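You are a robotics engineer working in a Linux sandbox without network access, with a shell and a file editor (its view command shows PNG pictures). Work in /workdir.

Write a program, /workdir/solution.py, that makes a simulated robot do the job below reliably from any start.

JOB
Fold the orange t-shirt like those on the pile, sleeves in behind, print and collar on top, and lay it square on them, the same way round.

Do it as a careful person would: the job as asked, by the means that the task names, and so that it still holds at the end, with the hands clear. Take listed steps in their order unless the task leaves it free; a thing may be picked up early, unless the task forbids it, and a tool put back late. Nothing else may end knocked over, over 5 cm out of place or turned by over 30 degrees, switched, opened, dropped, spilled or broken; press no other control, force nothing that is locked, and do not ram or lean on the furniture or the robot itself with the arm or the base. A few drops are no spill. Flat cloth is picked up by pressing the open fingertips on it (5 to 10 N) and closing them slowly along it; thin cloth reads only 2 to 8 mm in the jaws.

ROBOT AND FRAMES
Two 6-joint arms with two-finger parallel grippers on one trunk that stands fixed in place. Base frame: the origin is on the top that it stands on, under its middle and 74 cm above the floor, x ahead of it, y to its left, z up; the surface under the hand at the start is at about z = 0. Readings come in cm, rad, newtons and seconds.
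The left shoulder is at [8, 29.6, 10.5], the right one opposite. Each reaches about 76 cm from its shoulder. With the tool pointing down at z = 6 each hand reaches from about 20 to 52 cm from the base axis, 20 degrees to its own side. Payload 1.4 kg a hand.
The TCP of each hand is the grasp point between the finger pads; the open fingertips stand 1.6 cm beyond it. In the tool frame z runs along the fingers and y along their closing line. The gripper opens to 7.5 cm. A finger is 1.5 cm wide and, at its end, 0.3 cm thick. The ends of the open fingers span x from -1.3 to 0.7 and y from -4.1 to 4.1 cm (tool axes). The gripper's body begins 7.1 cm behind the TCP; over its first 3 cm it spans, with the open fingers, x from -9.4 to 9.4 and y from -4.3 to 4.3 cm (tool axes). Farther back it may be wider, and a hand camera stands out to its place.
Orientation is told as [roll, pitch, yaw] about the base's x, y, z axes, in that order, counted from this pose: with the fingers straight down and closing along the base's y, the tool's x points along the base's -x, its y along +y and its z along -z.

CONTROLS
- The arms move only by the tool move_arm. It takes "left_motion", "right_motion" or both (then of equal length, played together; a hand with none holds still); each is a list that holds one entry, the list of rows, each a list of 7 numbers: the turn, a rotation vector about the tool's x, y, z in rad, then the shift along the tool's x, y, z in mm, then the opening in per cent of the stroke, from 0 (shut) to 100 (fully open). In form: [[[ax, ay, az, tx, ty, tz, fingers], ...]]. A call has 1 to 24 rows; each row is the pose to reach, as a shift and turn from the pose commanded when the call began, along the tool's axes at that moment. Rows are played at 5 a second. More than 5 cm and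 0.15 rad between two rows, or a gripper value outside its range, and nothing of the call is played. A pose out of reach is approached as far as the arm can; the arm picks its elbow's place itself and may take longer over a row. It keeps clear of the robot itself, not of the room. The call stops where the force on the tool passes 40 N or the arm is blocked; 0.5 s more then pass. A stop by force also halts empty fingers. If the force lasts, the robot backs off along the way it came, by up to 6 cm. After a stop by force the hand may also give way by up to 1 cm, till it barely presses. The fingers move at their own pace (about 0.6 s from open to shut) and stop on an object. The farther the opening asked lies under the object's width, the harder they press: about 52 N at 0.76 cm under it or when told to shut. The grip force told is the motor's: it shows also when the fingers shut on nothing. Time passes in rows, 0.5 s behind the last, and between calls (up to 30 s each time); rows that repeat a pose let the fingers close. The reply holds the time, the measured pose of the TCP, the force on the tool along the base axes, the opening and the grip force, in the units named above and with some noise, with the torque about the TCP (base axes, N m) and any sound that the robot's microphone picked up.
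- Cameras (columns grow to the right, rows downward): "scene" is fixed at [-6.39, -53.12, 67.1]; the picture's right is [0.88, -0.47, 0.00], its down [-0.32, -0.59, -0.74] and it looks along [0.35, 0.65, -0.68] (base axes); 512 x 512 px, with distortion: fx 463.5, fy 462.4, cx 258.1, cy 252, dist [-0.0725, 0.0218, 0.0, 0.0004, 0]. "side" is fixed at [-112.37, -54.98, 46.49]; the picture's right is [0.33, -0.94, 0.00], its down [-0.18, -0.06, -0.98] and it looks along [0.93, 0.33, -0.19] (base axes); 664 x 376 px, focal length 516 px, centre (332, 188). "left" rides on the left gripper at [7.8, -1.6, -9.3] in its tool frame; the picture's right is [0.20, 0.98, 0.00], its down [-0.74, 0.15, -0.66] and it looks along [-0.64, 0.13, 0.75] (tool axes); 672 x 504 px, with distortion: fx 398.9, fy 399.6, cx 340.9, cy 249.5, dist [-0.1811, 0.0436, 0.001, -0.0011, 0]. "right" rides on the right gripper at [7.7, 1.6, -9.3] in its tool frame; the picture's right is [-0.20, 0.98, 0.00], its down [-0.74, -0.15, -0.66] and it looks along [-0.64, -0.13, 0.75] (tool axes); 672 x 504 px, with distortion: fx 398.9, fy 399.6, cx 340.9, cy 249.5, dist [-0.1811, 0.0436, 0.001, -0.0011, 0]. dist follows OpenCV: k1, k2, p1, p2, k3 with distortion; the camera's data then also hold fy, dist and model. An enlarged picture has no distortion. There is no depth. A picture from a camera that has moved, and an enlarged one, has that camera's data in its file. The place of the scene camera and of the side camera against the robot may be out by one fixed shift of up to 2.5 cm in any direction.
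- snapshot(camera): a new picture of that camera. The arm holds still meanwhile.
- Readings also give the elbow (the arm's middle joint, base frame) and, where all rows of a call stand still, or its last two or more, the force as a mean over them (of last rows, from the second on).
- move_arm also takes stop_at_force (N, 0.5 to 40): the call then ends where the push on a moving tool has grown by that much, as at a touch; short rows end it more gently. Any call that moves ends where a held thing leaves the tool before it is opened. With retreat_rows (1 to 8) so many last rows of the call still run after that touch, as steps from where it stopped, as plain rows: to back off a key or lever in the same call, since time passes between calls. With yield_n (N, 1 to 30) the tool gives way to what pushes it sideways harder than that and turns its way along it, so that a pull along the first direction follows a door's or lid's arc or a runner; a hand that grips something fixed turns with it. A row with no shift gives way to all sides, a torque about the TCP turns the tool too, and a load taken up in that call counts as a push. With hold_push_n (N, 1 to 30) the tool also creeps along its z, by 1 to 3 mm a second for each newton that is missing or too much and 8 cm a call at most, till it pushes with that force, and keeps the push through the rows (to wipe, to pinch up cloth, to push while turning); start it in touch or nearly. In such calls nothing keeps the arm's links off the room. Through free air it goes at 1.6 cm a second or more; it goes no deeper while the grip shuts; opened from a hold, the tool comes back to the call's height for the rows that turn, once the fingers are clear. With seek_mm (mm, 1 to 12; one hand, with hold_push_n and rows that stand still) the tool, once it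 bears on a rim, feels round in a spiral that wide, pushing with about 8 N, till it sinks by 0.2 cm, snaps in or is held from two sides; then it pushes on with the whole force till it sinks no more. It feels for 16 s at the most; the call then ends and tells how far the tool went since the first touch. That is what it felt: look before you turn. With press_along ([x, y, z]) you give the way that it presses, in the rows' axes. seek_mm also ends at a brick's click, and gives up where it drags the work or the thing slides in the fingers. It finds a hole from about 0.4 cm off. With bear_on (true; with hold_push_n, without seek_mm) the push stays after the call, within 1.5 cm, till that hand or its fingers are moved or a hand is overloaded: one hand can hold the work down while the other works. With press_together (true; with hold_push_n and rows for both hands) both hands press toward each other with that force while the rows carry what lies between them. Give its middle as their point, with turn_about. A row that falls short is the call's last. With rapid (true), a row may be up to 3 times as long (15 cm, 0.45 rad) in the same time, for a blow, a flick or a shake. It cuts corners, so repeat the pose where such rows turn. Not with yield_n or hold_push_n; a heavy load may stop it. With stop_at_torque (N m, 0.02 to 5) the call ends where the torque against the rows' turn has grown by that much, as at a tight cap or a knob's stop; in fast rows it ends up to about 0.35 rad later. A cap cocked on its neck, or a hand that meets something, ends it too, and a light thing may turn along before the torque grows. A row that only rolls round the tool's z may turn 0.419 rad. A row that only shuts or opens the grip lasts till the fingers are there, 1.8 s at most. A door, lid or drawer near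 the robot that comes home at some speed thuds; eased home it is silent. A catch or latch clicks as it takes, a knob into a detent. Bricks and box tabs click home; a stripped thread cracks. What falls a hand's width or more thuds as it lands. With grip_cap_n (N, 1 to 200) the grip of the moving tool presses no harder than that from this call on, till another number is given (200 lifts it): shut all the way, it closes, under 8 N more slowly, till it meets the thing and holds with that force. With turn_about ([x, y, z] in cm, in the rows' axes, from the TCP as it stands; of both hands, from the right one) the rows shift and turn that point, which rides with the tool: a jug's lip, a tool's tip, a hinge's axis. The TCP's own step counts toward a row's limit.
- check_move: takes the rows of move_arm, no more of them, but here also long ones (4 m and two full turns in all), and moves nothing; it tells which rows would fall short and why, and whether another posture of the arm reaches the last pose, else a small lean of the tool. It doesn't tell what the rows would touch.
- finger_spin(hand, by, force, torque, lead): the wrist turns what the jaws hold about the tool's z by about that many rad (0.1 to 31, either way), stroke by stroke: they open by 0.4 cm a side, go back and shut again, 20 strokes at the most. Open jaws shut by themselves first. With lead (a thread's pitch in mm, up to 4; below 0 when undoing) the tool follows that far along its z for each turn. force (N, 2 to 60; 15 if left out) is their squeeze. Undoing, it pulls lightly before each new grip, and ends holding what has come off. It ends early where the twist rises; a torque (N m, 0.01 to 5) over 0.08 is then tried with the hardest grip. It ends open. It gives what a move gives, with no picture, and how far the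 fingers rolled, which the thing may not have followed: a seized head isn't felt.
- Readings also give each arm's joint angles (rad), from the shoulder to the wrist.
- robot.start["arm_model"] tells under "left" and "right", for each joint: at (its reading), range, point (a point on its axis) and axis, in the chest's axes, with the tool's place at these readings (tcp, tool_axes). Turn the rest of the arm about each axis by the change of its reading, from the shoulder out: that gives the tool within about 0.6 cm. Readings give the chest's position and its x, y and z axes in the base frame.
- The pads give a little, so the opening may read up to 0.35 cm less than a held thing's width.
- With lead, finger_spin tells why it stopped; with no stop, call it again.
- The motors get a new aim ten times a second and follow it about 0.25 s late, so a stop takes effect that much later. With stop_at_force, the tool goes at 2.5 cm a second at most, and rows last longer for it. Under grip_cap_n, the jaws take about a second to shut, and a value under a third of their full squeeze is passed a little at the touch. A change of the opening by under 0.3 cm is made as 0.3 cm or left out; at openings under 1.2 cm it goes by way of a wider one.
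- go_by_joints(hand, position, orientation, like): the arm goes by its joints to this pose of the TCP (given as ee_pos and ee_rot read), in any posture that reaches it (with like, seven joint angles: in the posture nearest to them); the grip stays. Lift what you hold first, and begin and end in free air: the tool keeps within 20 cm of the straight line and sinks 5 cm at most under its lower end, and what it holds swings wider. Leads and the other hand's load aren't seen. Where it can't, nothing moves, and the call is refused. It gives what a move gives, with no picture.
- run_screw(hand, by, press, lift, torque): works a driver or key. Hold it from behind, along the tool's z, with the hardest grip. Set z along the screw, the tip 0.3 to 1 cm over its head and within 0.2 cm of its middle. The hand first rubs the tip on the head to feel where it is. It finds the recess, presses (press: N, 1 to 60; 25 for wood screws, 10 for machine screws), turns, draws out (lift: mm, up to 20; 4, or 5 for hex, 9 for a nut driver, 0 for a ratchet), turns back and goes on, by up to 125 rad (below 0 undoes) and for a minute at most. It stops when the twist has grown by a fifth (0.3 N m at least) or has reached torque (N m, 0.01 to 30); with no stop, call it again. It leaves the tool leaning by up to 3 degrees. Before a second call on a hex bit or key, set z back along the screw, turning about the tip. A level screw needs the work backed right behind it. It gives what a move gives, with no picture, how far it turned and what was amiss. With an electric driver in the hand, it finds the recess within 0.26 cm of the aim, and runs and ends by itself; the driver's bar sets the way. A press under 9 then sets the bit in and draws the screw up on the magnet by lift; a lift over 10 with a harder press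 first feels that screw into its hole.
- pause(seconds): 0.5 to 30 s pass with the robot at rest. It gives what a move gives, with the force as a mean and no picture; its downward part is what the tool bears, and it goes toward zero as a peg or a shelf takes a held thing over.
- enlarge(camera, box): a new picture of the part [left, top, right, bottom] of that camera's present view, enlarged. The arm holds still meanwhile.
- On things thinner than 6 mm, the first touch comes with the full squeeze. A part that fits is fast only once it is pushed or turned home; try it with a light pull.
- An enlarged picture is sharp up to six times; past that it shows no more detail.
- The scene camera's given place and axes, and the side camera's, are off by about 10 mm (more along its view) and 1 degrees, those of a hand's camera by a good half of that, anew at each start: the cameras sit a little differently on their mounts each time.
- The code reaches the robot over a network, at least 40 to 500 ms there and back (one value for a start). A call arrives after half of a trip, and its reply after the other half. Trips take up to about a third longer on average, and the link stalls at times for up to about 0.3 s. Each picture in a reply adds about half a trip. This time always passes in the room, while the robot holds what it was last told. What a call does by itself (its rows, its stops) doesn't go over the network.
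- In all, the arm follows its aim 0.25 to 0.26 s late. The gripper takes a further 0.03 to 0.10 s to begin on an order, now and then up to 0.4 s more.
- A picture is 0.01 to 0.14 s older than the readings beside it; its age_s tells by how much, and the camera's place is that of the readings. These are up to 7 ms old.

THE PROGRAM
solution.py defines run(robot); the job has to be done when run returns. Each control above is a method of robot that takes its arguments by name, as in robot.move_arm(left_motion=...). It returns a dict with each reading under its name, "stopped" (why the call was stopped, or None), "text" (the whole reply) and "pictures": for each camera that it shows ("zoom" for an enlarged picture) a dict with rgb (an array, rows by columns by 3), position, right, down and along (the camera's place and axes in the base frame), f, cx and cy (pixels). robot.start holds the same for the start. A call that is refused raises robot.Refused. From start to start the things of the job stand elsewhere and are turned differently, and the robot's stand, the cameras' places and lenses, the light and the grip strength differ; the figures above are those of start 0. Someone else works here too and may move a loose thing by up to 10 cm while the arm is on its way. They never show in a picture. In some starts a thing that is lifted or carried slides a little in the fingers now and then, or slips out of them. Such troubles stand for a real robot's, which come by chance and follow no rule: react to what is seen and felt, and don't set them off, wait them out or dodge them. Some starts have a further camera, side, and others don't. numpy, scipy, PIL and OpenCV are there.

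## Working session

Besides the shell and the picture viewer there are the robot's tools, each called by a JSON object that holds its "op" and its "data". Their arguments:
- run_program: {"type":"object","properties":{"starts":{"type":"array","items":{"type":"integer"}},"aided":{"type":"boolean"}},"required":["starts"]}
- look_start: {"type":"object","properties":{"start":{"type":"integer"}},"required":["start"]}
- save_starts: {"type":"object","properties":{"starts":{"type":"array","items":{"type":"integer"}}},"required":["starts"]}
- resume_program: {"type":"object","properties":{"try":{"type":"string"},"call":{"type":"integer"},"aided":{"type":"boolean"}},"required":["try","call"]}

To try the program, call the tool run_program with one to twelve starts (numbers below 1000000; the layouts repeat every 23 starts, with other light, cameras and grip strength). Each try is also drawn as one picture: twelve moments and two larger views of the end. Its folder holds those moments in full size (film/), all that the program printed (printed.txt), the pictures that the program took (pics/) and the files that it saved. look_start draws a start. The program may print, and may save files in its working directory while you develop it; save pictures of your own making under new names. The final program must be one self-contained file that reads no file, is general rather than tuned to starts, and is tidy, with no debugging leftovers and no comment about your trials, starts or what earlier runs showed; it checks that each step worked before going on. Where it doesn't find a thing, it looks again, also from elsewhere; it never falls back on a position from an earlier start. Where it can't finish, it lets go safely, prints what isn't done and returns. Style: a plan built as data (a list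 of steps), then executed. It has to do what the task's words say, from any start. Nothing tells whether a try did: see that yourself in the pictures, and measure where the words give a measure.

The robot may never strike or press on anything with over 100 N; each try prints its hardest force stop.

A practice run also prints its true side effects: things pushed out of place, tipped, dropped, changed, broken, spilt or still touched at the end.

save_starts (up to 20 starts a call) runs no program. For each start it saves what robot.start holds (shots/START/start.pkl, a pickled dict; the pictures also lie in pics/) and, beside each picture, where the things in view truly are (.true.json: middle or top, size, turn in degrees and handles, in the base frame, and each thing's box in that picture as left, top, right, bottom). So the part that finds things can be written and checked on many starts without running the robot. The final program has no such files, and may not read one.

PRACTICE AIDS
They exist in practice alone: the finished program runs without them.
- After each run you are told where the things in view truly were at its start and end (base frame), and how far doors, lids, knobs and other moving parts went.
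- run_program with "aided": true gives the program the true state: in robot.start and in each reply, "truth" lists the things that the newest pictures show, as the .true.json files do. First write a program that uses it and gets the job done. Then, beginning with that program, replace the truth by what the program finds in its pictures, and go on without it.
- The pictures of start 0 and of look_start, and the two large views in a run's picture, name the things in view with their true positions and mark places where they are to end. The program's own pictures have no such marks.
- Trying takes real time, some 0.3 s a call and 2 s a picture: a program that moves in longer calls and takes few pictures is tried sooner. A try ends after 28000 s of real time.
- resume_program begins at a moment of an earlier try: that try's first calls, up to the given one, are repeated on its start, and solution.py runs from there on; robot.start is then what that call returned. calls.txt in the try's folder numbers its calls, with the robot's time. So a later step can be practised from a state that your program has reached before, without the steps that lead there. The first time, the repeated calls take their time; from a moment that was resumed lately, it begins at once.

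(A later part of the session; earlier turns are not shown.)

```bash
cd /workdir && cat src/p3_pictures.py src/p5_eyes.py
```

```text
# ---------------------------------------------------------------- pictures

def gripper_outline(hand):
    """Where the open gripper stands in its camera's picture, in units of the focal length."""
    outline = np.array([[-0.30, -0.23], [-0.19, -0.21], [-0.31, 0.46], [0.13, 0.40], [0.19, -0.11],
                        [0.33, -0.13], [0.72, 0.36], [0.86, 0.70], [0.86, 1.3], [-0.90, 1.3],
                        [-0.95, 0.33], [-0.50, -0.03]])
    return outline * [SIDE[hand], 1.0]


def inside(polygon, points):
    """Which of the points lie in a polygon."""
    result = np.zeros(points.shape[:-1], bool)
    x, y = points[..., 0], points[..., 1]
    for (x0, y0), (x1, y1) in zip(polygon, np.roll(polygon, 1, 0)):
        if y0 != y1:
            result ^= ((y0 > y) != (y1 > y)) & (x < x0 + (y - y0) * (x1 - x0) / (y1 - y0))
    return result


def disc(radius):
    return cv2.getStructuringElement(cv2.MORPH_ELLIPSE, (2 * int(radius) + 1,) * 2)


def grown(mask, radius):
    return cv2.dilate(mask.astype(np.uint8), disc(radius)) > 0


def shrunk(mask, radius):
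    return cv2.erode(mask.astype(np.uint8), disc(radius)) > 0


def blobs(mask, smallest):
    """The connected parts of a mask that have so many cells, the largest first."""
    labels, _ = ndimage.label(mask)
    sizes = np.bincount(labels.ravel())[1:]
    return [labels == index + 1 for index in np.argsort(-sizes) if sizes[index] >= smallest]


class Grid:
    """A square of cells on the table: rows along x, columns along y."""

    def __init__(self, centre, radius, cell):
        self.cell, self.corner = cell, np.asarray(centre, float)[:2] - radius
        steps = np.arange(0, 2 * radius, cell)
        self.points = self.corner + np.stack(np.meshgrid(steps, steps, indexing="ij"), -1)

    def read(self, field, points):
        places = np.moveaxis((np.asarray(points)[..., :2] - self.corner) / self.cell, -1, 0)
        return ndimage.map_coordinates(field, places.reshape(2, -1), order=1,
                                       mode="nearest").reshape(places.shape[1:])


class View:
    """A picture, where it was taken from, and what in it is cloth and what is robot."""

    def __init__(self, picture, camera, joints):
        self.rgb, self.camera, self.joints = picture["rgb"], camera, joints
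        self.place = np.array(picture["position"], float)
        self.frame = np.stack([picture["right"], picture["down"], picture["along"]], 1)
        self.focal = np.array([picture["f"], picture.get("fy", picture["f"])])
        self.middle = np.array([picture["cx"], picture["cy"]])
        self.lens = np.array(picture.get("dist", np.zeros(5)), float)

    def straighten(self, pixels):
        """Pixels as directions in the camera's axes, at a depth of one."""
        bent = flat = (pixels - self.middle) / self.focal
        for _ in range(12):
            flat = flat + bent - self.bend(flat)
        return at_height(flat, 1.0)

    def bend(self, flat):
        square = np.minimum((flat ** 2).sum(-1, keepdims=True), 3.0)
        k1, k2, p1, p2 = self.lens[:4]
        return flat * (1 + k1 * square + k2 * square ** 2 + 2 * (flat @ [p2, p1])[..., None]) + square * [p2, p1]

    def pixels(self, points):
        seen = (points - self.place) @ self.frame
        return self.bend(seen[..., :2] / np.maximum(seen[..., 2:], 1e-2)) * self.focal + self.middle

    def rays(self, pixels):
        return unit(self.straighten(pixels)) @ self.frame.T

    def sort_pixels(self, balls, radii):
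        """Tell cloth, table and wall apart, leaving out the robot, which is given as balls."""
        rows, columns = self.rgb.shape[:2]
        flat = self.straighten(np.stack(np.meshgrid(np.arange(1.5, columns, 4), np.arange(1.5, rows, 4)), -1))
        rays, toward = unit(flat) @ self.frame.T, balls - self.place

        def full(mask):
            return cv2.resize(mask.astype(np.uint8), (columns, rows), interpolation=cv2.INTER_NEAREST) > 0

        robot = full((rays @ toward.T > np.sqrt(np.maximum((toward ** 2).sum(1) - radii ** 2, 1.0))).any(-1))
        red, green, blue = np.moveaxis(cv2.GaussianBlur(self.rgb.astype(np.float32), (0, 0), 1.0) + 2, -1, 0)
        orange = (red > 1.55 * green) & (red > 1.9 * blue) & (red > blue + 22)
        light = np.percentile(green[~orange][::7], 85) if (~orange).any() else 255.0
        if self.camera in HANDS:
            fingers = inside(gripper_outline(self.camera), flat[..., :2])
            fingers = full(shrunk(fingers, 7)) | grown(full(grown(fingers, 8)) & (red < np.where(orange, 0.25, 0.55) * light), 4)
            robot, orange = robot | fingers, orange & ~fingers
        self.cloth = grown(shrunk(orange, 1), 1)
        self.clear = ~robot | self.cloth
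        self.green, self.warmth = green, np.log(np.sqrt(red * green) / blue)

    def from_above(self, image, grid, height=0.0):
        """An image of this picture's size as it falls on a level plane."""
        pixels = np.clip(self.pixels(at_height(grid.points, height)), -9, 9999).astype(np.float32)
        return cv2.remap(image.astype(np.float32), pixels, None, cv2.INTER_LINEAR)

    def shading(self, grid, height):
        """How much darker the cloth is in each cell than close by, as in seams and creases."""
        cloth = self.from_above(shrunk(self.cloth, 2), grid, height) > 0.99
        red = np.log(cv2.GaussianBlur(self.from_above(self.rgb[..., 0], grid, height), (0, 0), 0.1 / grid.cell) + 5)
        return cloth * cv2.morphologyEx(red * cloth, cv2.MORPH_BLACKHAT, disc(0.7 / grid.cell))

    def steepness(self, grid):
        """How far this view can be trusted for each cell: the more, the steeper and nearer it is."""
        distance = np.linalg.norm(at_height(grid.points, 0.0) - self.place, axis=-1)
        return (self.place[2] / distance) ** 4 * 50 / distance


def cloth_map(views, grid, height, pile=None):
    """How surely each cell is cloth (0 to 1), leaving out a pile, and which cells any of the views shows."""
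    cloth, seen = np.zeros((2,) + grid.points.shape[:2])
    for view in views:
        weight = view.steepness(grid) * (view.from_above(shrunk(view.clear, 2), grid, height) > 0.99)
        share = view.from_above(view.cloth, grid, height)
        if pile:
            passing = grid.points + (view.place[:2] - grid.points) * (pile.top - height) / (view.place[2] - height)
            beside = pile.distance(grid.points) > 1.2
            weight, share = weight * ~(beside & (share > 0.5) & (pile.distance(passing) < 1.2)), share * beside
        cloth += weight * share
        seen += weight
    return cloth / np.maximum(seen, 1e-9), seen > 0.03


def fit_rectangle(points, about):
    """The middle, the bearing (near a given one), and the width and length of a rectangle full of points."""
    angles = about + np.radians(np.arange(-45, 45, 0.5))
    axes = heading(np.stack([angles - np.pi / 2, angles], 1))
    low, high = np.percentile(axes @ points[::1 + len(points) // 4000].T, [2, 98], axis=-1)
    best = (high - low).prod(1).argmin()
    return (low + high)[best] / 2 @ axes[best], angles[best], (high - low)[best] / 0.96


class Pile:
    """The folded shirts: their middle, the bearing of their collars, their size and height."""

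    def __init__(self, centre, collar, size, top):
        self.centre, self.collar, self.size, self.top = centre, collar, size, top
        self.axes = heading(np.array([collar - np.pi / 2, collar]))

    def distance(self, points):
        beyond = np.abs((points - self.centre) @ self.axes.T) - self.size / 2
        return np.linalg.norm(np.maximum(beyond, 0), axis=-1) + np.minimum(beyond.max(-1), 0)


def find_pile(views, grid, top=4.0, other=None):
    """The rectangle of cloth that bears the round print, which lies toward its folded end."""
    cloth, seen = cloth_map(views, grid, top - 1.0, other)
    solid = ndimage.binary_fill_holes(shrunk(grown(cloth > 0.5, 1.5 / grid.cell), 1.5 / grid.cell))
    for core in blobs(shrunk(solid, 6 / grid.cell), 20 / grid.cell ** 2):
        mask = solid & grown(core, 8 / grid.cell)
        centre, angle, size = fit_rectangle(grid.points[mask], 0.0)
        white = shrunk(mask, 0.8 / grid.cell) & seen & (cloth < 0.5)
        emblems = blobs(white, 25 / grid.cell ** 2)
        if mask.sum() * grid.cell ** 2 < 0.88 * size.prod() or not emblems or seen[grown(mask, 1 / grid.cell) & ~mask].mean() < 0.85:
            continue
        turns = angle + np.arange(4) * np.pi / 2
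        quarter = (heading(turns) @ (grid.points[white].mean(0) - centre)).argmin()
        return Pile(centre, wrap(turns[quarter]), size[::-1] if quarter % 2 else size,
                    print_height(views, grid.points[emblems[0]].mean(0), top))
    return None


def locate(views, scores, least, grid, height):
    """The point in space, near some height, where the views score best; None if they all score too little."""
    rows, sides = [0.3 * UP], [0.3 * height]
    for view, score in zip(views, scores):
        if score.max() > least:
            spot, weight = grid.points[blobs(score > 0.95 * score.max(), 1)[0]].mean(0), min(2 * score.max() / least - 1.9, 1)
            slope = (view.place[:2] - spot) / (view.place[2] - height)
            rows += list(weight * np.c_[np.eye(2), -slope])
            sides += list(weight * (spot - slope * height))
    return np.linalg.lstsq(rows, sides, rcond=None)[0] if len(rows) > 1 else None


def offsets(radius, cell):
    return Grid((0, 0), (int(radius / cell) + 0.5) * cell, cell).points + cell / 2


def find_emblem(views, near, radius, height):
    """The middle of the round white print."""
    grid = Grid(near, radius + 5, 0.25)
    distance = np.linalg.norm(offsets(5.5, grid.cell), axis=-1)
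    pattern = (distance < 3.6) - 1.0 * (np.abs(distance - 4.9) < 0.6)
    scores = [cv2.filter2D(view.from_above(view.clear * (1 - 2.0 * view.cloth), grid, height), -1, pattern / np.abs(pattern).sum())
              for view in views]
    return locate(views, scores, 0.55, grid, height)


def find_collar(views, emblem, way):
    """The middle of the arc that the collar's seam forms, in about some direction from the emblem."""
    grid, height = Grid(emblem[:2] + 12 * way, 12, 0.125), emblem[2] - 1.0
    around, out = offsets(8.0, grid.cell), grid.points - emblem[:2]
    distance = np.linalg.norm(around, axis=-1)
    seam, chest = ((np.abs(distance - radius) < width) & (around @ way < -0.3 * distance) for radius, width in ((5.7, 0.15), (7.1, 0.4)))
    allowed = (np.abs(np.linalg.norm(out, axis=-1) - 13.3) < 1.8) & (np.abs(cross(out, way)) < 6)
    lines = [cv2.dilate(np.clip(view.shading(grid, height) / 0.1 - 0.3, 0, 1), disc(3)) for view in views]
    scores = [allowed * cv2.filter2D(line, -1, seam / seam.sum() - 0.7 * chest / chest.sum()) for line in lines]
    find_collar.scores = [score.max() for score in scores]
    return locate(views, scores, 0.4, grid, height)


def crease_area(views, shape, size, collar):
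    """How many square cm of deep creases there are on a packet, away from its rim and its collar."""
    grid = Grid(shape.on_table([0, size[1] / 2]), 16, 0.125)
    inner = ((np.abs(shape.on_shirt(grid.points) - [0, size[1] / 2 + 1.0]) < size / 2 - [2.5, 4.0]).all(-1)
             & (np.linalg.norm(grid.points - collar[:2], axis=-1) > 6.5))
    return max((inner & (view.shading(grid, collar[2]) > 0.25)).sum() for view in views) * grid.cell ** 2


class Outline:
    """The loose shirt as seen from above."""

    def __init__(self, views, grid, pile, height=0.4):
        self.views, self.grid, self.height = views, grid, height
        cloth, seen = cloth_map(views, grid, height, pile)
        nearest = ndimage.distance_transform_edt(~seen, return_indices=True)
        cloth = (cloth[tuple(nearest[1])] > 0.5) & (nearest[0] * grid.cell < 6)
        parts = blobs(ndimage.binary_fill_holes(grown(shrunk(cloth, 1), 1)), 150 / grid.cell ** 2)
        if not parts:
            raise Failure("the shirt is not to be seen")
        self.mask = parts[0]
        self.print = self.mask & seen & ~cloth
        self.print_area = self.print.sum() * grid.cell ** 2
        self.area, self.centre = self.mask.sum() * grid.cell ** 2, grid.points[self.mask].mean(0)
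        self.depth = grid.cell * (ndimage.distance_transform_edt(self.mask)
                                  - ndimage.distance_transform_edt(~self.mask))
        self.outward = -unit(np.stack(np.gradient(ndimage.gaussian_filter(self.depth, 0.6 / grid.cell)), -1) + 1e-9)
        rim = max(cv2.findContours(self.mask.astype(np.uint8), cv2.RETR_EXTERNAL, cv2.CHAIN_APPROX_NONE)[0], key=len)
        self.rim = grid.points[rim[:, 0, 1], rim[:, 0, 0]]
        self.unseen = self.rim[~shrunk(seen, 2)[rim[:, 0, 1], rim[:, 0, 0]]]

    def nearest(self, point):
        return self.rim[np.linalg.norm(self.rim - point, axis=1).argmin()]

    def tip(self, near, way):
        """The point of the rim near a place that stands out farthest in a direction."""
        return self.rim[((self.rim - near) @ unit(way) - 0.06 * ((self.rim - near) ** 2).sum(1)).argmax()]

    def inward(self, point, radius=5.0):
        """The way from a point of the rim into the cloth."""
        points = self.grid.points[self.mask]
        distance = np.linalg.norm(points - point, axis=1)
        return unit(points[distance < distance.min() + radius].mean(0) - point)

    def emblem(self):
        """The middle of the round print on folded cloth, if it shows."""
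        parts = blobs(shrunk(self.print, 1.0 / self.grid.cell), 12 / self.grid.cell ** 2)
        if not parts:
            return None
        middle = self.grid.points[parts[0]].mean(0)
        grid = Grid(middle, 8.0, 0.2)
        cloth, _ = cloth_map(self.views, grid, print_height(self.views, middle, self.height + 1.5))
        white = ndimage.gaussian_filter((1 - cloth) * (self.grid.read(self.depth, grid.points) > 1.0), 2.0 / grid.cell)
        return grid.points[white > 0.9 * white.max()].mean(0)

    def corners(self):
        """The places where the rim stands out, as (angle by which it turns there, point), the sharpest first."""
        tips, corners = self.rim[(self.rim @ heading(np.radians(np.arange(0, 360, 3))).T).argmax(0)], []
        while len(tips):
            near = np.linalg.norm(tips[:, None] - tips, axis=-1) < 4.0
            group = near[near.sum(1).argmax()]
            corners.append((np.radians(3) * group.sum(), self.nearest(tips[group].mean(0))))
            tips = tips[~group]
        return corners

    def rectangle(self, like):
        """The placement and the size of the rectangle that the cloth fills, turned about like another."""
        centre, angle, size = fit_rectangle(self.grid.points[self.mask], like.collar)
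        return Placement(centre - size[1] / 2 * heading(angle), angle, like.sense), size


def ring(centre, radius):
    around = heading(np.arange(12) * np.pi / 6)
    return centre + radius * np.concatenate([around, 0.5 * around[::2]])


class Eyes:
    """Points the hands' cameras and takes pictures."""

    def __init__(self, robot, arms):
        self.robot, self.arms = robot, arms
        self.mount, self.stations = {}, {}
        self.mount_error = dict.fromkeys(HANDS, np.zeros(6))
        for hand in HANDS:
            view = View(robot.start["pictures"][hand], hand, None)
            position, axes = arms.read_pose(hand)
            self.mount[hand] = axes.T @ (view.place - position), axes.T @ view.frame
            joints = arms.random.uniform([-2.45, -0.7, 0.6, 0.0, -1.2, -1.95], [2.45, 1.0, 2.4, 1.44, 1.2, 1.95], (90000, 6))
            place, frame = self.camera_at(hand, joints)
            good = (SIDE[hand] * joints[:, 0] > -1.45) & (frame[:, 2, 2] < -0.6) & (pose_of(hand, joints)[0][:, 2] > 15)
            self.stations[hand] = joints[good], place[good], frame[good]

    def camera_at(self, hand, joints):
        position, axes = pose_of(hand, joints)
        error = self.mount_error[hand]
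        return (position + axes @ (self.mount[hand][0] + error[:3]),
                axes @ Rotation.from_rotvec(error[3:]).as_matrix() @ self.mount[hand][1])

    def take(self, cameras):
        """Views from cameras, once the arms have come to rest."""
        self.arms.reading = self.robot.pause(seconds=0.6)
        return [self.view_from(camera) for camera in cameras]

    def view_from(self, camera):
        joints = {hand: self.arms.measured_joints(hand) for hand in HANDS}
        view = View(self.robot.snapshot(camera=camera)["pictures"][camera], camera, joints)
        if camera in HANDS:
            axes = view.frame @ self.mount[camera][1].T
            joints[camera] = (joints_for(camera, view.place - axes @ self.mount[camera][0], axes)[0]
                              + self.arms.misread[camera])
            view.place, view.frame = self.camera_at(camera, joints[camera])
        own = {hand: len(HAND_BALLS) if hand == camera else 0 for hand in HANDS}
        view.sort_pixels(np.concatenate([balls_of(hand, joints[hand])[own[hand]:] for hand in HANDS] + [TRUNK_BALLS[:, :3]]),
                         np.concatenate([RADII[own[hand]:] + 1.0 for hand in HANDS] + [TRUNK_BALLS[:, 3]]))
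        return view

    def correct(self, errors, views):
        """Allow for the errors that were found, from now on and in views taken before."""
        for hand, error in errors.items():
            self.arms.misread[hand] = self.arms.misread[hand] + error[:6]
            self.arms.joints[hand] = self.arms.joints[hand] + error[:6]
            self.mount_error[hand] = self.mount_error[hand] + error[6:]
            for view in views:
                view.joints[hand] = view.joints[hand] + error[:6]
                if view.camera == hand:
                    view.place, view.frame = self.camera_at(hand, view.joints[hand])

    def viewpoints(self, hand, points, distance, weights=None, other=None):
        """Joint angles from which a camera sees points steeply and past the robot, the best first.

        With them come their costs and the points that are hidden from each."""
        joints, place, frame = self.stations[hand]
        points = at_height(points, 0.0)
        weights = np.ones(len(points)) if weights is None else weights
        toward = np.average(points, 0, weights) - place
        ray = unit(toward)
        cost = (4.0 * (1 + ray[:, 2]) + 2.0 * (np.linalg.norm(toward, axis=1) / distance - 1) ** 2
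                + 0.05 * np.linalg.norm((joints - self.arms.joints[hand]) * TRAVEL_WEIGHTS, axis=1)
                + 9.0 * ((ray * frame[:, :, 2]).sum(1) < 0.85))
        best = np.argsort(cost)[:1200]
        joints, place, frame, cost = joints[best], place[best], frame[best], cost[best]
        seen = (points - place[:, None]) @ frame
        seen = seen[..., :2] / np.maximum(seen[..., 2:], 1e-3)
        balls = balls_of(hand, joints)
        hidden = (inside(gripper_outline(hand), seen) | (np.abs(seen) > [0.88, 0.62]).any(-1)
                  | shaded(place, points, balls[:, -8:], RADII[-8:])
                  | shaded(place, points, TRUNK_BALLS[:, :3], TRUNK_BALLS[:, 3] - 1.5))
        if other is not None:
            others = balls_of(OTHER[hand], other)
            hidden |= shaded(place, points, others, RADII)
            cost += (np.maximum(5.0 - gap(balls, RADII, others, RADII), 0)
                     + 3.0 * shaded(self.camera_at(OTHER[hand], other)[0], points, balls, RADII).mean(1))
        cost += 3.0 * np.average(hidden, 1, weights) + self.arms.room.crowding(balls, 10.0, 2.5)
        order = np.argsort(cost)
        return joints[order], cost[order], hidden[order]

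    def visit(self, hand, joints, points):
        """Take a picture from joint angles, with the other arm out of the way."""
        parked = self.arms.parking(OTHER[hand], np.concatenate([balls_of(hand, joints), at_height(points, 15.0)]),
                                   np.concatenate([RADII, np.full(len(points), -4.0)]))
        self.arms.travel({hand: joints, OTHER[hand]: parked}, dict.fromkeys(HANDS, STROKE))
        return self.take([hand])[0]

    def look_around(self, hand, points, count, distance=38.0, variety=2.0):
        """Pictures of the same points from postures that differ from each other."""
        joints, cost, _ = self.viewpoints(hand, points, distance)
        chosen = [joints[0]]
        while len(chosen) < count + 4:
            apart = np.linalg.norm((joints[:, None] - chosen) * [1, 1.5, 1.5, 1, 1.5, 0.8], axis=-1).min(1)
            chosen.append(joints[(cost - np.minimum(apart, variety) + 9 * (apart == 0)).argmin()])
        views, chosen, spare = [], chosen[:count], chosen[count:]
        while chosen:
            chosen.sort(key=lambda posture: -np.linalg.norm(posture - self.arms.joints[hand]))
            try:
                views.append(self.visit(hand, chosen.pop(), points))
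            except Failure:
                if not spare:
                    raise
                chosen.append(spare.pop(0))
        return views

    def overlook(self, points):
        """Pictures from both hands that show points between them."""
        def plan(hand, chance):
            joints, cost, hidden = self.viewpoints(hand, points, 50.0)
            apart = np.linalg.norm(balls_of(hand, joints)[..., :2] - ARM_BASE[OTHER[hand]], axis=-1).min(1)
            first = (cost - 0.03 * apart + chance * self.arms.random.random(len(cost))).argmin()
            second, more, _ = self.viewpoints(OTHER[hand], points, 50.0, 0.15 + hidden[first], joints[first])
            return cost[first] + more[0], {hand: joints[first], OTHER[hand]: second[0]}

        for chance in (0.0, 3.0, 10.0):
            with contextlib.suppress(Failure):
                self.arms.travel(min((plan(hand, chance) for hand in HANDS), key=lambda plan: plan[0])[1],
                                 dict.fromkeys(HANDS, STROKE))
                return self.take(HANDS)
        raise Failure("the cameras cannot be brought over the table")

    def outline(self, expected, height=0.4):
        """Look at the shirt, expected around some points, till all its rim has been seen."""
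        views = []
        for _ in range(3):
            views += self.overlook(expected[::1 + len(expected) // 40])
            shirt = Outline(views, Grid((28, 0), 58, 0.25), self.arms.room.pile, height)
            if len(shirt.unseen) < 12:
                break
            expected = shirt.unseen[::len(shirt.unseen) // 10]
            expected = np.concatenate([expected + step for step in 3.0 * heading(np.arange(3) * 2.1)])
        return shirt


def shaded(place, points, balls, radii):
    """Which points lie behind balls, seen from a place; either may come as many at once."""
    rays, toward = unit(points - place[..., None, :]), balls - place[..., None, :]
    reach = np.sqrt(np.maximum((toward ** 2).sum(-1) - (radii + 1.5) ** 2, 1.0))
    return (rays @ np.swapaxes(toward, -1, -2) > reach[..., None, :]).any(-1)


def nearest_hand(point):
    return min(HANDS, key=lambda hand: np.linalg.norm(point - ARM_BASE[hand]))


def survey(arms, eyes):
    """Find the wall, the table's edges, the errors of the readings, the pile and the shirt."""
    room, grid = arms.room, Grid((15, -5), 75, 0.5)

    def measure_room(margin):
        walls, room.edges = find_table(views)
        room.walls = [(normal, offset - margin) for normal, offset in walls]

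    def cloth_patches():
        cloth = cloth_map(views, grid, 3.0)[0] > 0.5
        return [grid.points[part] for part in blobs(cloth & (room.clearance(grid.points) > 0), 40 / grid.cell ** 2)]

    views = eyes.take(("scene",) + HANDS)
    for roll in (-0.6, 0.6):
        arms.play({hand: [np.array([arms.joints[hand][0], -0.35, 1.6, 1.4, 0.0, roll])] for hand in HANDS})
        views += eyes.take(HANDS)
    measure_room(4.0)
    views += eyes.overlook(ring(np.array([20.0, 0.0]), 26.0))
    measure_room(4.0)
    patches = cloth_patches()
    if not patches:
        raise Failure("there is no shirt on the table")
    middle = min((patch.mean(0) for patch in patches), key=lambda point: np.linalg.norm(point - [15, 0]))
    for distance in (38.0, 44.0, 33.0):
        sample = [view for hand in HANDS for view in eyes.look_around(hand, ring(middle, 12.0), 7, distance)]
        errors, misfit = find_errors(sample)
        if misfit < 4.0:
            break
    else:
        raise Failure("the cameras' pictures do not agree")
    views = views[1:] + sample
    eyes.correct(errors, views)
    spots = [middle + [20, 0]] + [base + 30 * way for base in ARM_BASE.values() for way in heading(np.arange(8) * np.pi / 4)]
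    while not room.pile:
        measure_room(0.0)
        cloth, seen = cloth_map(views, grid, 3.0)
        wanted = (room.clearance(grid.points) > 3) * (~seen + 3.0 * (cloth > 0.5) * (np.linalg.norm(grid.points - middle, axis=-1) > 18))
        spots.sort(key=lambda spot: wanted[np.linalg.norm(grid.points - spot, axis=-1) < 18].sum())
        if not spots:
            raise Failure("there is no pile of folded shirts")
        spot = spots.pop()
        near = np.linalg.norm(grid.points - spot, axis=-1) < 25
        spot = np.average(grid.points[near], 0, wanted[near] + 1e-6)
        views += eyes.look_around(nearest_hand(spot), ring(spot, 18.0), 2, 46.0)
        room.pile = find_pile(views, grid)
    measure_room(0.0)
    return middle
```

```bash
cd /workdir && cat src/p6_shape.py src/p7_grip.py
```

```text
# ---------------------------------------------------------------- the shirt's shape
# Points of the shirt are given as (out from its middle line, up from its hem).

HEM_CORNER, ARMPIT, CUFF_END, SLEEVE_END, NECK = np.array(
    [[16.5, 0.0], [16.5, 28.3], [20.6, 27.2], [26.6, 36.0], [5.5, 47.0]])
HALF_PATTERN = np.array([[0.0, 0.0], HEM_CORNER, ARMPIT, CUFF_END, SLEEVE_END, [15.5, 42.6], NECK, [0.0, 46.2]])
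LENGTH = NECK[1]
PACKET_HOLD = LENGTH / 2 - 5.5


def mirrored(points):
    return np.array(points, float) * [-1, 1]


def box(width, low, high):
    """Points all over a rectangle that lies along the middle line."""
    return np.array([[out, up] for out in np.linspace(-width / 2, width / 2, 2 + int(width / 9))
                     for up in np.linspace(low, high, 2 + int((high - low) / 4))])


def along_edges(corners):
    """Points a cm apart along an open polygon, and its outward normals there."""
    points, normals = [], []
    for start, end in zip(corners, corners[1:]):
        count = round(np.linalg.norm(end - start))
        points += [start + (end - start) * (step + 0.5) / count for step in range(count)]
        normals += [unit(end - start)[::-1] * [1, -1]] * count
    return np.array(points), np.array(normals)


PATTERN, PATTERN_NORMALS = (np.concatenate([half, half[::-1] * [-1, 1]]) for half in along_edges(HALF_PATTERN))


class Placement:
    """Where the shirt's own axes lie on the table; `sense` tells on which side "out" is."""

    def __init__(self, origin, collar, sense):
        self.origin, self.collar, self.sense = np.asarray(origin, float), collar, sense
        self.axes = np.stack([heading(collar - sense * np.pi / 2), heading(collar)], -2)

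    def on_table(self, points):
        points = np.asarray(points, float)
        return (self.origin[..., None, :] if points.ndim > 1 else self.origin) + points @ self.axes

    def on_shirt(self, points):
        return (points[..., :2] - self.origin) @ self.axes.T


def agreement(shirt, placement, chosen, tolerance):
    """How well the chosen points of the pattern lie on the shirt's rim: up to 1, and under 0 off the cloth."""
    grid = shirt.grid
    cells = np.clip(np.rint((placement.on_table(PATTERN[chosen]) - grid.corner) / grid.cell), 0, len(shirt.depth) - 1)
    cells = tuple(np.moveaxis(cells.astype(int), -1, 0))
    facing = (shirt.outward[cells] * (PATTERN_NORMALS[chosen] @ placement.axes)).sum(-1)
    depth = shirt.depth[cells]
    return np.exp(-0.5 * (depth / tolerance) ** 2) * np.maximum(facing, 0) ** 3 - np.clip(-0.4 - depth / 5, 0, 1)


def fit_pattern(shirt, weights, tolerance=1.3):
    """The placements in which the weighted part of the pattern fits the rim, as (score, placement)."""
    chosen = weights > 0
    pivot, random = np.average(PATTERN, 0, weights), np.random.default_rng(0)

    def placed(poses):
        turned = Placement(np.zeros(2), poses[..., 2], poses[..., 3]).on_table(pivot)
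        return Placement(poses[..., :2] - turned, poses[..., 2], poses[..., 3])

    def score(poses, tolerance):
        return agreement(shirt, placed(poses), chosen, tolerance) @ weights[chosen] / weights.sum()

    rim = shirt.rim[::int(1.3 / shirt.grid.cell)]
    poses = np.concatenate([np.c_[rim + Placement((0, 0), collar, sense).on_table(pivot - anchor),
                                  np.tile([collar, sense], (len(rim), 1))]
                            for anchor in (HEM_CORNER, ARMPIT) for sense in (1, -1)
                            for collar in np.radians(np.arange(-180, 180, 6))])
    poses, fits = poses[np.argsort(-score(poses, 2.0))[:400]], []
    while len(poses) and len(fits) < 6:
        best = poses[0]
        poses = poses[(np.linalg.norm(poses[:, :2] - best[:2], axis=1) + 20 * np.abs(wrap(poses[:, 2] - best[2])) > 8)
                      | (poses[:, 3] != best[3])]
        for spread in np.geomspace(1.2, 0.08, 9):
            tries = best + spread * random.normal(size=(100, 4)) * [1, 1, 0.06, 0] * (np.arange(100) > 0)[:, None]
            best = tries[score(tries, tolerance).argmax()]
        fits.append((score(best, tolerance), placed(best)))
    return sorted(fits, key=lambda fit: -fit[0])


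CORNERS = np.array([[-0.5, 0.0], [0.5, 0.0], [0.5, 1.0], [-0.5, 1.0]])
FREE_WEIGHTS = 1.0 * (PATTERN[:, 0] > -7.5)
HEMLESS_WEIGHTS = FREE_WEIGHTS * (PATTERN[:, 1] > 1.0)
SLEEVELESS_WEIGHTS = FREE_WEIGHTS * (PATTERN[:, 0] < 16.6) * np.where(PATTERN[:, 1] > 30.0, 1.5, 1.0)


def side_ends(shirt, side):
    """The hem corner and the sleeve's end of the side at positive "out"."""
    return [shirt.tip(side.on_table(corner), way @ side.axes)
            for corner, way in ((HEM_CORNER, [1.0, -1.0]), (SLEEVE_END, [1.0, 0.2]))]


def open_sides(shirt):
    """The placements whose side at positive "out" lies open from the hem to the neck, as (score, placement)."""
    fits = [(score - 0.02 * max(np.linalg.norm(side.on_shirt(side_ends(shirt, side)[0]) - HEM_CORNER) - 3.0, 0), side)
            for weights in (HEMLESS_WEIGHTS, SLEEVELESS_WEIGHTS) for score, side in fit_pattern(shirt, weights)[:3]]
    sides = []
    for score, side in sorted(fits, key=lambda fit: -fit[0]):
        if score > 0.58 and all(side.sense != other.sense and abs(wrap(side.collar - other.collar)) < 0.6 for _, other in sides):
            sides.append((score, side))
    return sides


class Form:
    """A stage of the folding as it was measured: its axes, its size and the points to take it by."""

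    def __init__(self, shape, size, handles):
        self.shape, self.size, self.handles = shape, size, handles


def as_half_open(shirt, width):
    """The shirt if it lies flat on its face with one side folded in; its size is the fold's "out" at both ends."""
    score, side = fit_pattern(shirt, 0.25 * FREE_WEIGHTS + SLEEVELESS_WEIGHTS)[0]
    ends = side_ends(shirt, side)
    shape = Placement(side.origin, side.collar, -side.sense)
    out, up = shape.on_shirt(shirt.rim).T
    on_fold = (out > 3) & (up > 4) & (up < 39)
    if score < 0.76 or on_fold.sum() < 20 or shirt.print_area > 2.5:
        return None
    if (np.linalg.norm(side.on_shirt(np.array(ends)) - [HEM_CORNER, SLEEVE_END], axis=1) > [2.5, 7.0]).any():
        return None
    line = np.polyfit(up[on_fold], out[on_fold], 1)
    folds = np.polyval(line, [HEM_CORNER[1], SLEEVE_END[1]])
    if np.abs(out - np.polyval(line, up))[on_fold].max() > 1.5 or np.abs(folds - width / 2).max() > 2.2:
        return None
    return Form(shape, folds, ends)


def as_rectangle(shirt, like, size, tolerance):
    """The placement and the size of the shirt if it is a rectangle of about some size."""
    shape, seen = shirt.rectangle(like)
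    beyond = np.abs(shape.on_shirt(shirt.rim) - [0, seen[1] / 2]) - seen / 2
    if (np.abs(seen - size) > tolerance).any() or shirt.area < 0.86 * seen.prod() or beyond.max() > 2.2:
        return None, None
    return shape, seen


def as_strip(shirt, like, width):
    """The shirt if both its sides are folded in, to be taken by its shoulders."""
    shape, size = as_rectangle(shirt, like, [width, LENGTH - 0.7], [2.5, 2.5])
    if not shape or shirt.print_area > 6.0:
        return None
    return Form(shape, size, [shirt.tip(shape.on_table([sign * size[0] / 2, size[1] - 2.0]), [0.75 * sign, 0.65] @ shape.axes)
                              for sign in (-1, 1)])


def as_packet(shirt, like, size):
    """The shirt if it is folded up with its print on top, to be taken at both sides near its collar."""
    shape, size = as_rectangle(shirt, like, size, [3.0, 3.0])
    emblem = shirt.emblem()
    if not shape or emblem is None or (np.abs(shape.on_shirt(emblem) - [0, 0.3 * size[1]]) > [2.5, 4.0]).any():
        return None
    return Form(shape, size, [shirt.nearest(shape.on_table([sign * (size[0] / 2 + 1.0), PACKET_HOLD])) for sign in (1, -1)])


def as_stacked(stack, pile, packet, emblem):
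    """The packet, known by its size and its emblem's place, if the outline of the pile shows it lying there.

    Its handles are its corners."""
    seen, rim = stack.emblem(), stack.rim[::4]
    if seen is None:
        return None

    def misfits(pose):
        top = Pile(pose[:2], pose[2], packet, pile.top)
        return np.r_[np.minimum(top.distance(rim), pile.distance(rim)) * 0.25,
                     pose[:2] + emblem @ top.axes - seen, 4.0 * (pose[2] - pile.collar)]

    fit = optimize.least_squares(misfits, [*(seen - emblem @ pile.axes), pile.collar], loss="soft_l1", f_scale=0.4)
    if np.abs(fit.fun[:-3]).max() > 0.25 * 3.5 or np.linalg.norm(fit.fun[-3:-1]) > 3.0:
        return None
    shape = Placement(fit.x[:2] - packet[1] / 2 * heading(fit.x[2]), fit.x[2], -1)
    return Form(shape, packet, shape.on_table(CORNERS * packet))


# ---------------------------------------------------------------- handling cloth

def stop(place, height, turn=0.0, lean=(0.0, 0.0), give=0.3, speed=15.0):
    """A point on the fingertips' path.

    The tool has turned about the vertical by `turn` and its fingers lean by the level vector `lean`.
    The hands may stray by about `give` cm together, and they get there at `speed` cm/s."""
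    return np.array([*place[:2], height, turn, *lean, give, speed])


def upright(axes):
    """The tool's axes with the fingers swung straight down."""
    swing = unit(np.cross(axes[:, 2], -UP) + 1e-9) * np.arccos(np.clip(-axes[2, 2], -1, 1))
    return Rotation.from_rotvec(swing).as_matrix() @ axes


class Route:
    """Joint angles that take one or both hands along paths of stops, clear of the room and each other."""

    def __init__(self, room, paths, starts, axes):
        self.room, self.hands, self.axes = room, list(paths), axes
        stops = np.stack([[stop(tip[:2], tip[2])] + list(paths[hand])
                          for hand in paths for tip in tip_of(hand, starts[hand])[:1]], 1)
        steps = np.diff(stops, axis=0)
        counts = np.maximum(np.linalg.norm(steps[..., :3], axis=-1) / 6, np.abs(steps[..., 3]) / 0.3).max(1).astype(int) + 1
        stages = np.array([start + step * (index + 1) / count
                           for start, step, count in zip(stops, steps, counts) for index in range(count)])
        self.aims, self.speeds = stages[..., :3], np.repeat(stops[1:, 0, 7], counts)
        self.give = np.minimum(stages[:, 0, 6:7], [99.0, 99.0, 1.5])
        leans = Rotation.from_rotvec(np.cross(at_height(stages[..., 4:6], 0.0), UP).reshape(-1, 3)).as_matrix()
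        self.wishes = leans.reshape(len(stages), -1, 3, 3) @ spin(2, stages[..., 3]) @ [axes[hand] for hand in paths]
        first = np.array([starts[hand] for hand in paths])
        yaws = np.unwrap(bearing(np.concatenate([stops[:1], stages])[..., :2] - [ARM_BASE[hand] for hand in paths]), axis=0)
        joints = np.tile(first, (len(stages), 1, 1))
        joints[..., 0] += yaws[1:] - yaws[0]
        joints[..., 5] = np.clip(joints[..., 5] + yaws[1:] - yaws[0] - stages[..., 3], -1.9, 1.9)
        joints = self.improve(first, joints)
        self.ways = {hand: joints[:, index] for index, hand in enumerate(paths)}
        position, _, leeway = self.measure(joints)
        ends = np.array([pose_of(hand, way[-1])[1] for hand, way in self.ways.items()])
        twists = Rotation.from_matrix(np.swapaxes(self.wishes[-1], 1, 2) @ ends).as_rotvec()[:, 2]
        self.cost = (self.misfits(joints) ** 2).sum(-1).mean() / 10 + 0.45 * (twists ** 2).sum() / self.give[-1, 0]
        self.possible = leeway.min() > -0.8 and np.abs(position).max() < 3.5

    def measure(self, joints):
        """For each stage: the misses in position and in turn, both weighted, and the leeways in cm."""
        tips, balls, turn, leeway = [], [], [], []
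        for index, hand in enumerate(self.hands):
            own = joints[..., index, :]
            tip, axes = tip_of(hand, own)
            tips.append(tip)
            balls.append(balls_of(hand, own, 1.0))
            turn += [3.0 * (axes - self.wishes[:, index])[..., 1], 2.0 * (axes - self.wishes[:, index])[..., 2]]
            leeway += [self.room.leeway(balls[-1]),
                       50 * (np.minimum(own - JOINT_LOW[hand] - [0, 0, 0.4, 0, 0, 0], JOINT_HIGH[hand] - own) - 0.07)]
        misses = [tip - self.aims[:, index] for index, tip in enumerate(tips)]
        position = [miss / self.give for miss in misses]
        if len(tips) == 2:
            span = np.linalg.norm(self.aims[:, 0] - self.aims[:, 1], axis=-1)
            position += [(misses[0] - misses[1]) / self.give,
                         (np.linalg.norm(tips[0] - tips[1], axis=-1) - span)[..., None] / 0.2]
            leeway += [gaps(own, RADII, other, RADII) - 2.0 for own, other in (balls, balls[::-1])]
        return [np.concatenate(part, -1) for part in (position, turn, leeway)]

    def misfits(self, joints):
        position, turn, leeway = self.measure(joints)
        return np.concatenate([position, turn, 2.0 * soft_excess(0.7 - leeway, 0.6)], -1)

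    def improve(self, first, joints):
        """Damped Gauss-Newton steps on the misfits and on the joints' motion from stage to stage."""
        count, size = len(joints), first.size
        probes = 1e-4 * np.eye(size + 1, size, -1).reshape(-1, 1, *first.shape)
        weights = np.tile(4.0 * TRAVEL_WEIGHTS, len(first))
        motion = np.kron(np.eye(count) - np.eye(count, k=-1), np.diag(weights))
        for damping in np.geomspace(10, 300, 28):
            misfits = self.misfits(joints + probes)
            slopes = np.swapaxes(misfits[1:] - misfits[0], 0, 1) / 1e-4
            moved = (np.diff(joints, axis=0, prepend=first[None]).reshape(count, size) * weights).ravel()
            matrix = linalg.block_diag(*(slopes @ np.swapaxes(slopes, 1, 2) + damping * np.eye(size)))
            step = np.linalg.solve(matrix + motion.T @ motion, (slopes @ misfits[0][..., None]).ravel() + moved @ motion)
            step = step.reshape(joints.shape)
            joints = joints - step / np.maximum(np.abs(step).max(-1, keepdims=True) * np.sqrt(damping), 1)
        return joints


class Grip:
    """A pinch at the cloth's edge that takes in `bite` cm of it, the path to take it along, and the way to leave it."""

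    def __init__(self, edge, inward, path=(), away=(0.0, 0.0), bite=2.8, slack=0.3, opening=4.0, height=0.0, tilt=0.0, advance=0.35):
        self.inward, self.path, self.away = unit(inward), path, np.array(away)
        self.slack, self.opening, self.height, self.tilt = slack, opening, height, tilt
        self.advance = advance * opening * (height < 1.0)
        self.point, self.widest = edge + (bite - opening / 2) * self.inward, None

    def postures(self, hand, room, half_turn):
        """Ways to set both fingertips down, as joint angles high, low, down and shut, with their costs."""
        turns, leans = (values.ravel() for values in np.meshgrid(np.linspace(-1, 1, 5), np.radians(np.arange(-48, 49, 4))))
        yaws = bearing(self.inward) + turns * self.slack + (half_turn - 0.5) * np.pi
        axes = (spin(2, yaws) @ spin(0, (1 - 2 * half_turn) * self.tilt) @ spin(1, leans) @ TOOL_DOWN)[:, None]
        tips = at_height(self.point + np.outer([0, 0, self.advance], self.inward), self.height + np.array([4.0, 0, 0]))
        joints, slack = joints_for(hand, tips - FINGER_BEYOND * axes[..., 2], axes)
        fingers = self.point + np.outer([-0.5, 0.5], self.opening * self.inward)
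        good = (slack.min(1) > 0.07) & (self.height > 1.0 or room.clearance(fingers).min() > 1.5)
        joints = np.clip([[2.2, -1.2, 0], *np.eye(3)] @ joints[good], JOINT_LOW[hand] + 0.07, JOINT_HIGH[hand] - 0.07)
        crowding = room.crowding(balls_of(hand, joints[:, ::2], self.opening)).max(-1, initial=0)
        path = np.array([stop(self.point, 0.0)] + self.path)
        yaws = np.unwrap(bearing(path[:, :2] - ARM_BASE[hand]))
        rolls = joints[:, 2, 5:] + yaws - yaws[0] - path[:, 3]
        cost = (2.0 * leans[good] ** 2 + 0.4 * turns[good] ** 2 + 1.5 * crowding
                + (0.05 * rolls ** 2 + 2.0 * np.maximum(np.abs(rolls) - 1.6, 0) ** 2).max(1, initial=0))
        best = [index for index in np.argsort(cost) if crowding[index] < 0.8][:50]
        return joints[best], cost[best]


def pinch_choices(room, grips):
    """For grips given by hand, the best postures for each way round of the tools, as (cost, postures by hand)."""
    for pair in itertools.product(*([grip.postures(hand, room, half) for half in (0, 1)] for hand, grip in grips.items())):
        ways, costs = zip(*pair)
        cost = costs[0]
        if len(grips) == 2:
            first, second = (balls_of(hand, way[:, ::2], grips[hand].opening) for hand, way in zip(grips, ways))
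            crowding = arms_crowding(first[:, None], second[None], 4.0).max(-1, initial=0)
            cost = np.where(crowding < 4.0, costs[0][:, None] + costs[1] + 0.15 * crowding, np.inf)
        if np.isfinite(cost).any():
            picks = np.unravel_index(cost.argmin(), cost.shape)
            yield cost.min(), {hand: way[pick] for hand, way, pick in zip(grips, ways, picks)}


class Move:
    """The best way to take one of several sets of grips, each given by hand, along their paths."""

    def __init__(self, room, options, tries=5):
        choices = sorted(((cost, postures, grips) for grips in options for cost, postures in pinch_choices(room, grips)),
                         key=lambda choice: choice[0])
        self.cost = np.inf
        for cost, postures, grips in choices[:tries]:
            if cost > (self.cost + choices[0][0]) / 2 - 0.15:
                break
            route = Route(room, {hand: grip.path for hand, grip in grips.items()},
                          {hand: way[3] + (way[1] - way[2]) / 2 for hand, way in postures.items()},
                          {hand: upright(pose_of(hand, way[3])[1]) for hand, way in postures.items()})
            if route.possible and cost + route.cost < self.cost:
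                self.cost, self.grips, self.postures, self.route = cost + route.cost, grips, postures, route
        if not np.isfinite(self.cost):
            raise Failure("the arms do not reach or have no room for the move")


def possible(room, options):
    """The move for some sets of grips, if there is one."""
    try:
        return Move(room, options)
    except Failure:
        return None


PINCH_FORCE, EMPTY_WIDTH, TAUT_LAG = 4.0, 0.08, 3.0


def pinch(arms, move):
    """Press the open fingertips on the cloth, close them slowly along it and lift them a little."""
    grips, ways = move.grips, move.postures

    def pressing(hand, joints, force):
        return joints + push_offset(hand, joints, -force * UP)

    arms.travel({hand: ways[hand][0] if hand in grips else
                 arms.parking(hand, balls_of(other, np.concatenate([ways[other], move.route.ways[other]])), RADII + 4.0)
                 for hand, other in OTHER.items()}, {hand: grip.opening for hand, grip in grips.items()})
    arms.play({hand: [way[1]] for hand, way in ways.items()})
    arms.trim(grips)
    arms.play({hand: [way[2], pressing(hand, way[2], PINCH_FORCE)] for hand, way in ways.items()}, 8.0)
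    arms.play({hand: [pressing(hand, way[3], PINCH_FORCE + 2)] for hand, way in ways.items()},
              openings=dict.fromkeys(grips, 0.0), rows=7)
    arms.play({hand: [way[3], way[3] + (way[1] - way[2]) / 2] for hand, way in ways.items()})
    if min(arms.width(hand) for hand in grips) < EMPTY_WIDTH:
        raise Failure("a pinch took no cloth")


def go_along(arms, paths, axes):
    """Take hands along paths from where they are, with their turns counted from some axes."""
    route = Route(arms.room, paths, arms.joints, axes)
    arms.play(route.ways, route.speeds)


def go_taut(arms, move, widest):
    """Go to the paths' second stops, part the hands till the cloth holds them back, and go on at that span."""
    paths = np.array([grip.path for grip in move.grips.values()])
    middle, axes = paths[..., :3].mean(0), move.route.axes

    def apart(pose):
        return np.linalg.norm(pose("left")[0] - pose("right")[0])

    def go(stops, spans):
        paths[:, stops, :3] = middle[stops] + np.reshape(spans, (-1, 1)) / 2 * unit(paths[:, stops, :3] - middle[stops])
        go_along(arms, dict(zip(move.grips, paths[:, stops])), axes)

    span = min(apart(arms.pose) + 5.0, widest)
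    go([0, 1], [span - 4.0, span])
    axes = {hand: spin(2, paths[0, 1, 3]) @ axes[hand] for hand in axes}
    paths[..., 3] = 0.0
    while span < widest and span - apart(arms.measured) < TAUT_LAG:
        span = min(apart(arms.measured) + TAUT_LAG + 2.0, widest)
        go([1], span)
    go(slice(2, None), apart(arms.measured) + np.r_[np.full(paths.shape[1] - 4, 1.0), 0.3, -0.3])


def release(arms, ways):
    """Open the fingers a little and draw them out of the cloth: backward, along a level way for each hand, and then up."""
    with contextlib.suppress(Failure):
        arms.play({}, openings=dict.fromkeys(ways, 2.5))
    paths = {}
    for hand, way in ways.items():
        tip, axes = arms.pose(hand)
        out = tip + 4.0 * unit(at_height(3.0 * way, 0.0) - axes[:, 2])
        paths[hand] = [stop(place, place[2], give=give, speed=12) for place, give in ((out, 0.5), (out + 5 * UP, 2.0))]
    with contextlib.suppress(Failure):
        go_along(arms, paths, {hand: arms.pose(hand)[1] for hand in ways})


def perform(arms, move):
    """Make a move, and tell where the hands let go."""
    pinch(arms, move)
    widest = next(iter(move.grips.values())).widest
    if widest:
        go_taut(arms, move, widest)
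    else:
        arms.play(move.route.ways, move.route.speeds)
    places = np.array([arms.measured(hand)[0][:2] for hand in move.grips])
    release(arms, {hand: grip.away for hand, grip in move.grips.items()})
    return places


def let_go(arms, place):
    """Lower whatever is held up onto a free place of the table, and take the hands off it."""
    tips = {hand: arms.pose(hand)[0] for hand in HANDS if arms.opening[hand] < STROKE - 0.5}
    if any(tip[2] > 10 and EMPTY_WIDTH < arms.width(hand) < 2.0 for hand, tip in tips.items()):
        middle, paths = np.mean(list(tips.values()), 0), {}
        for hand, tip in tips.items():
            goal = at_height(place, 0.0) + 13.0 * unit(tip - middle + 1e-6 * UP)
            paths[hand] = [stop(goal, tip[2], give=4), stop(goal, 8.0, give=4)]
        go_along(arms, paths, {hand: upright(arms.pose(hand)[1]) for hand in tips})
    if tips:
        release(arms, dict.fromkeys(tips, np.zeros(2)))
```

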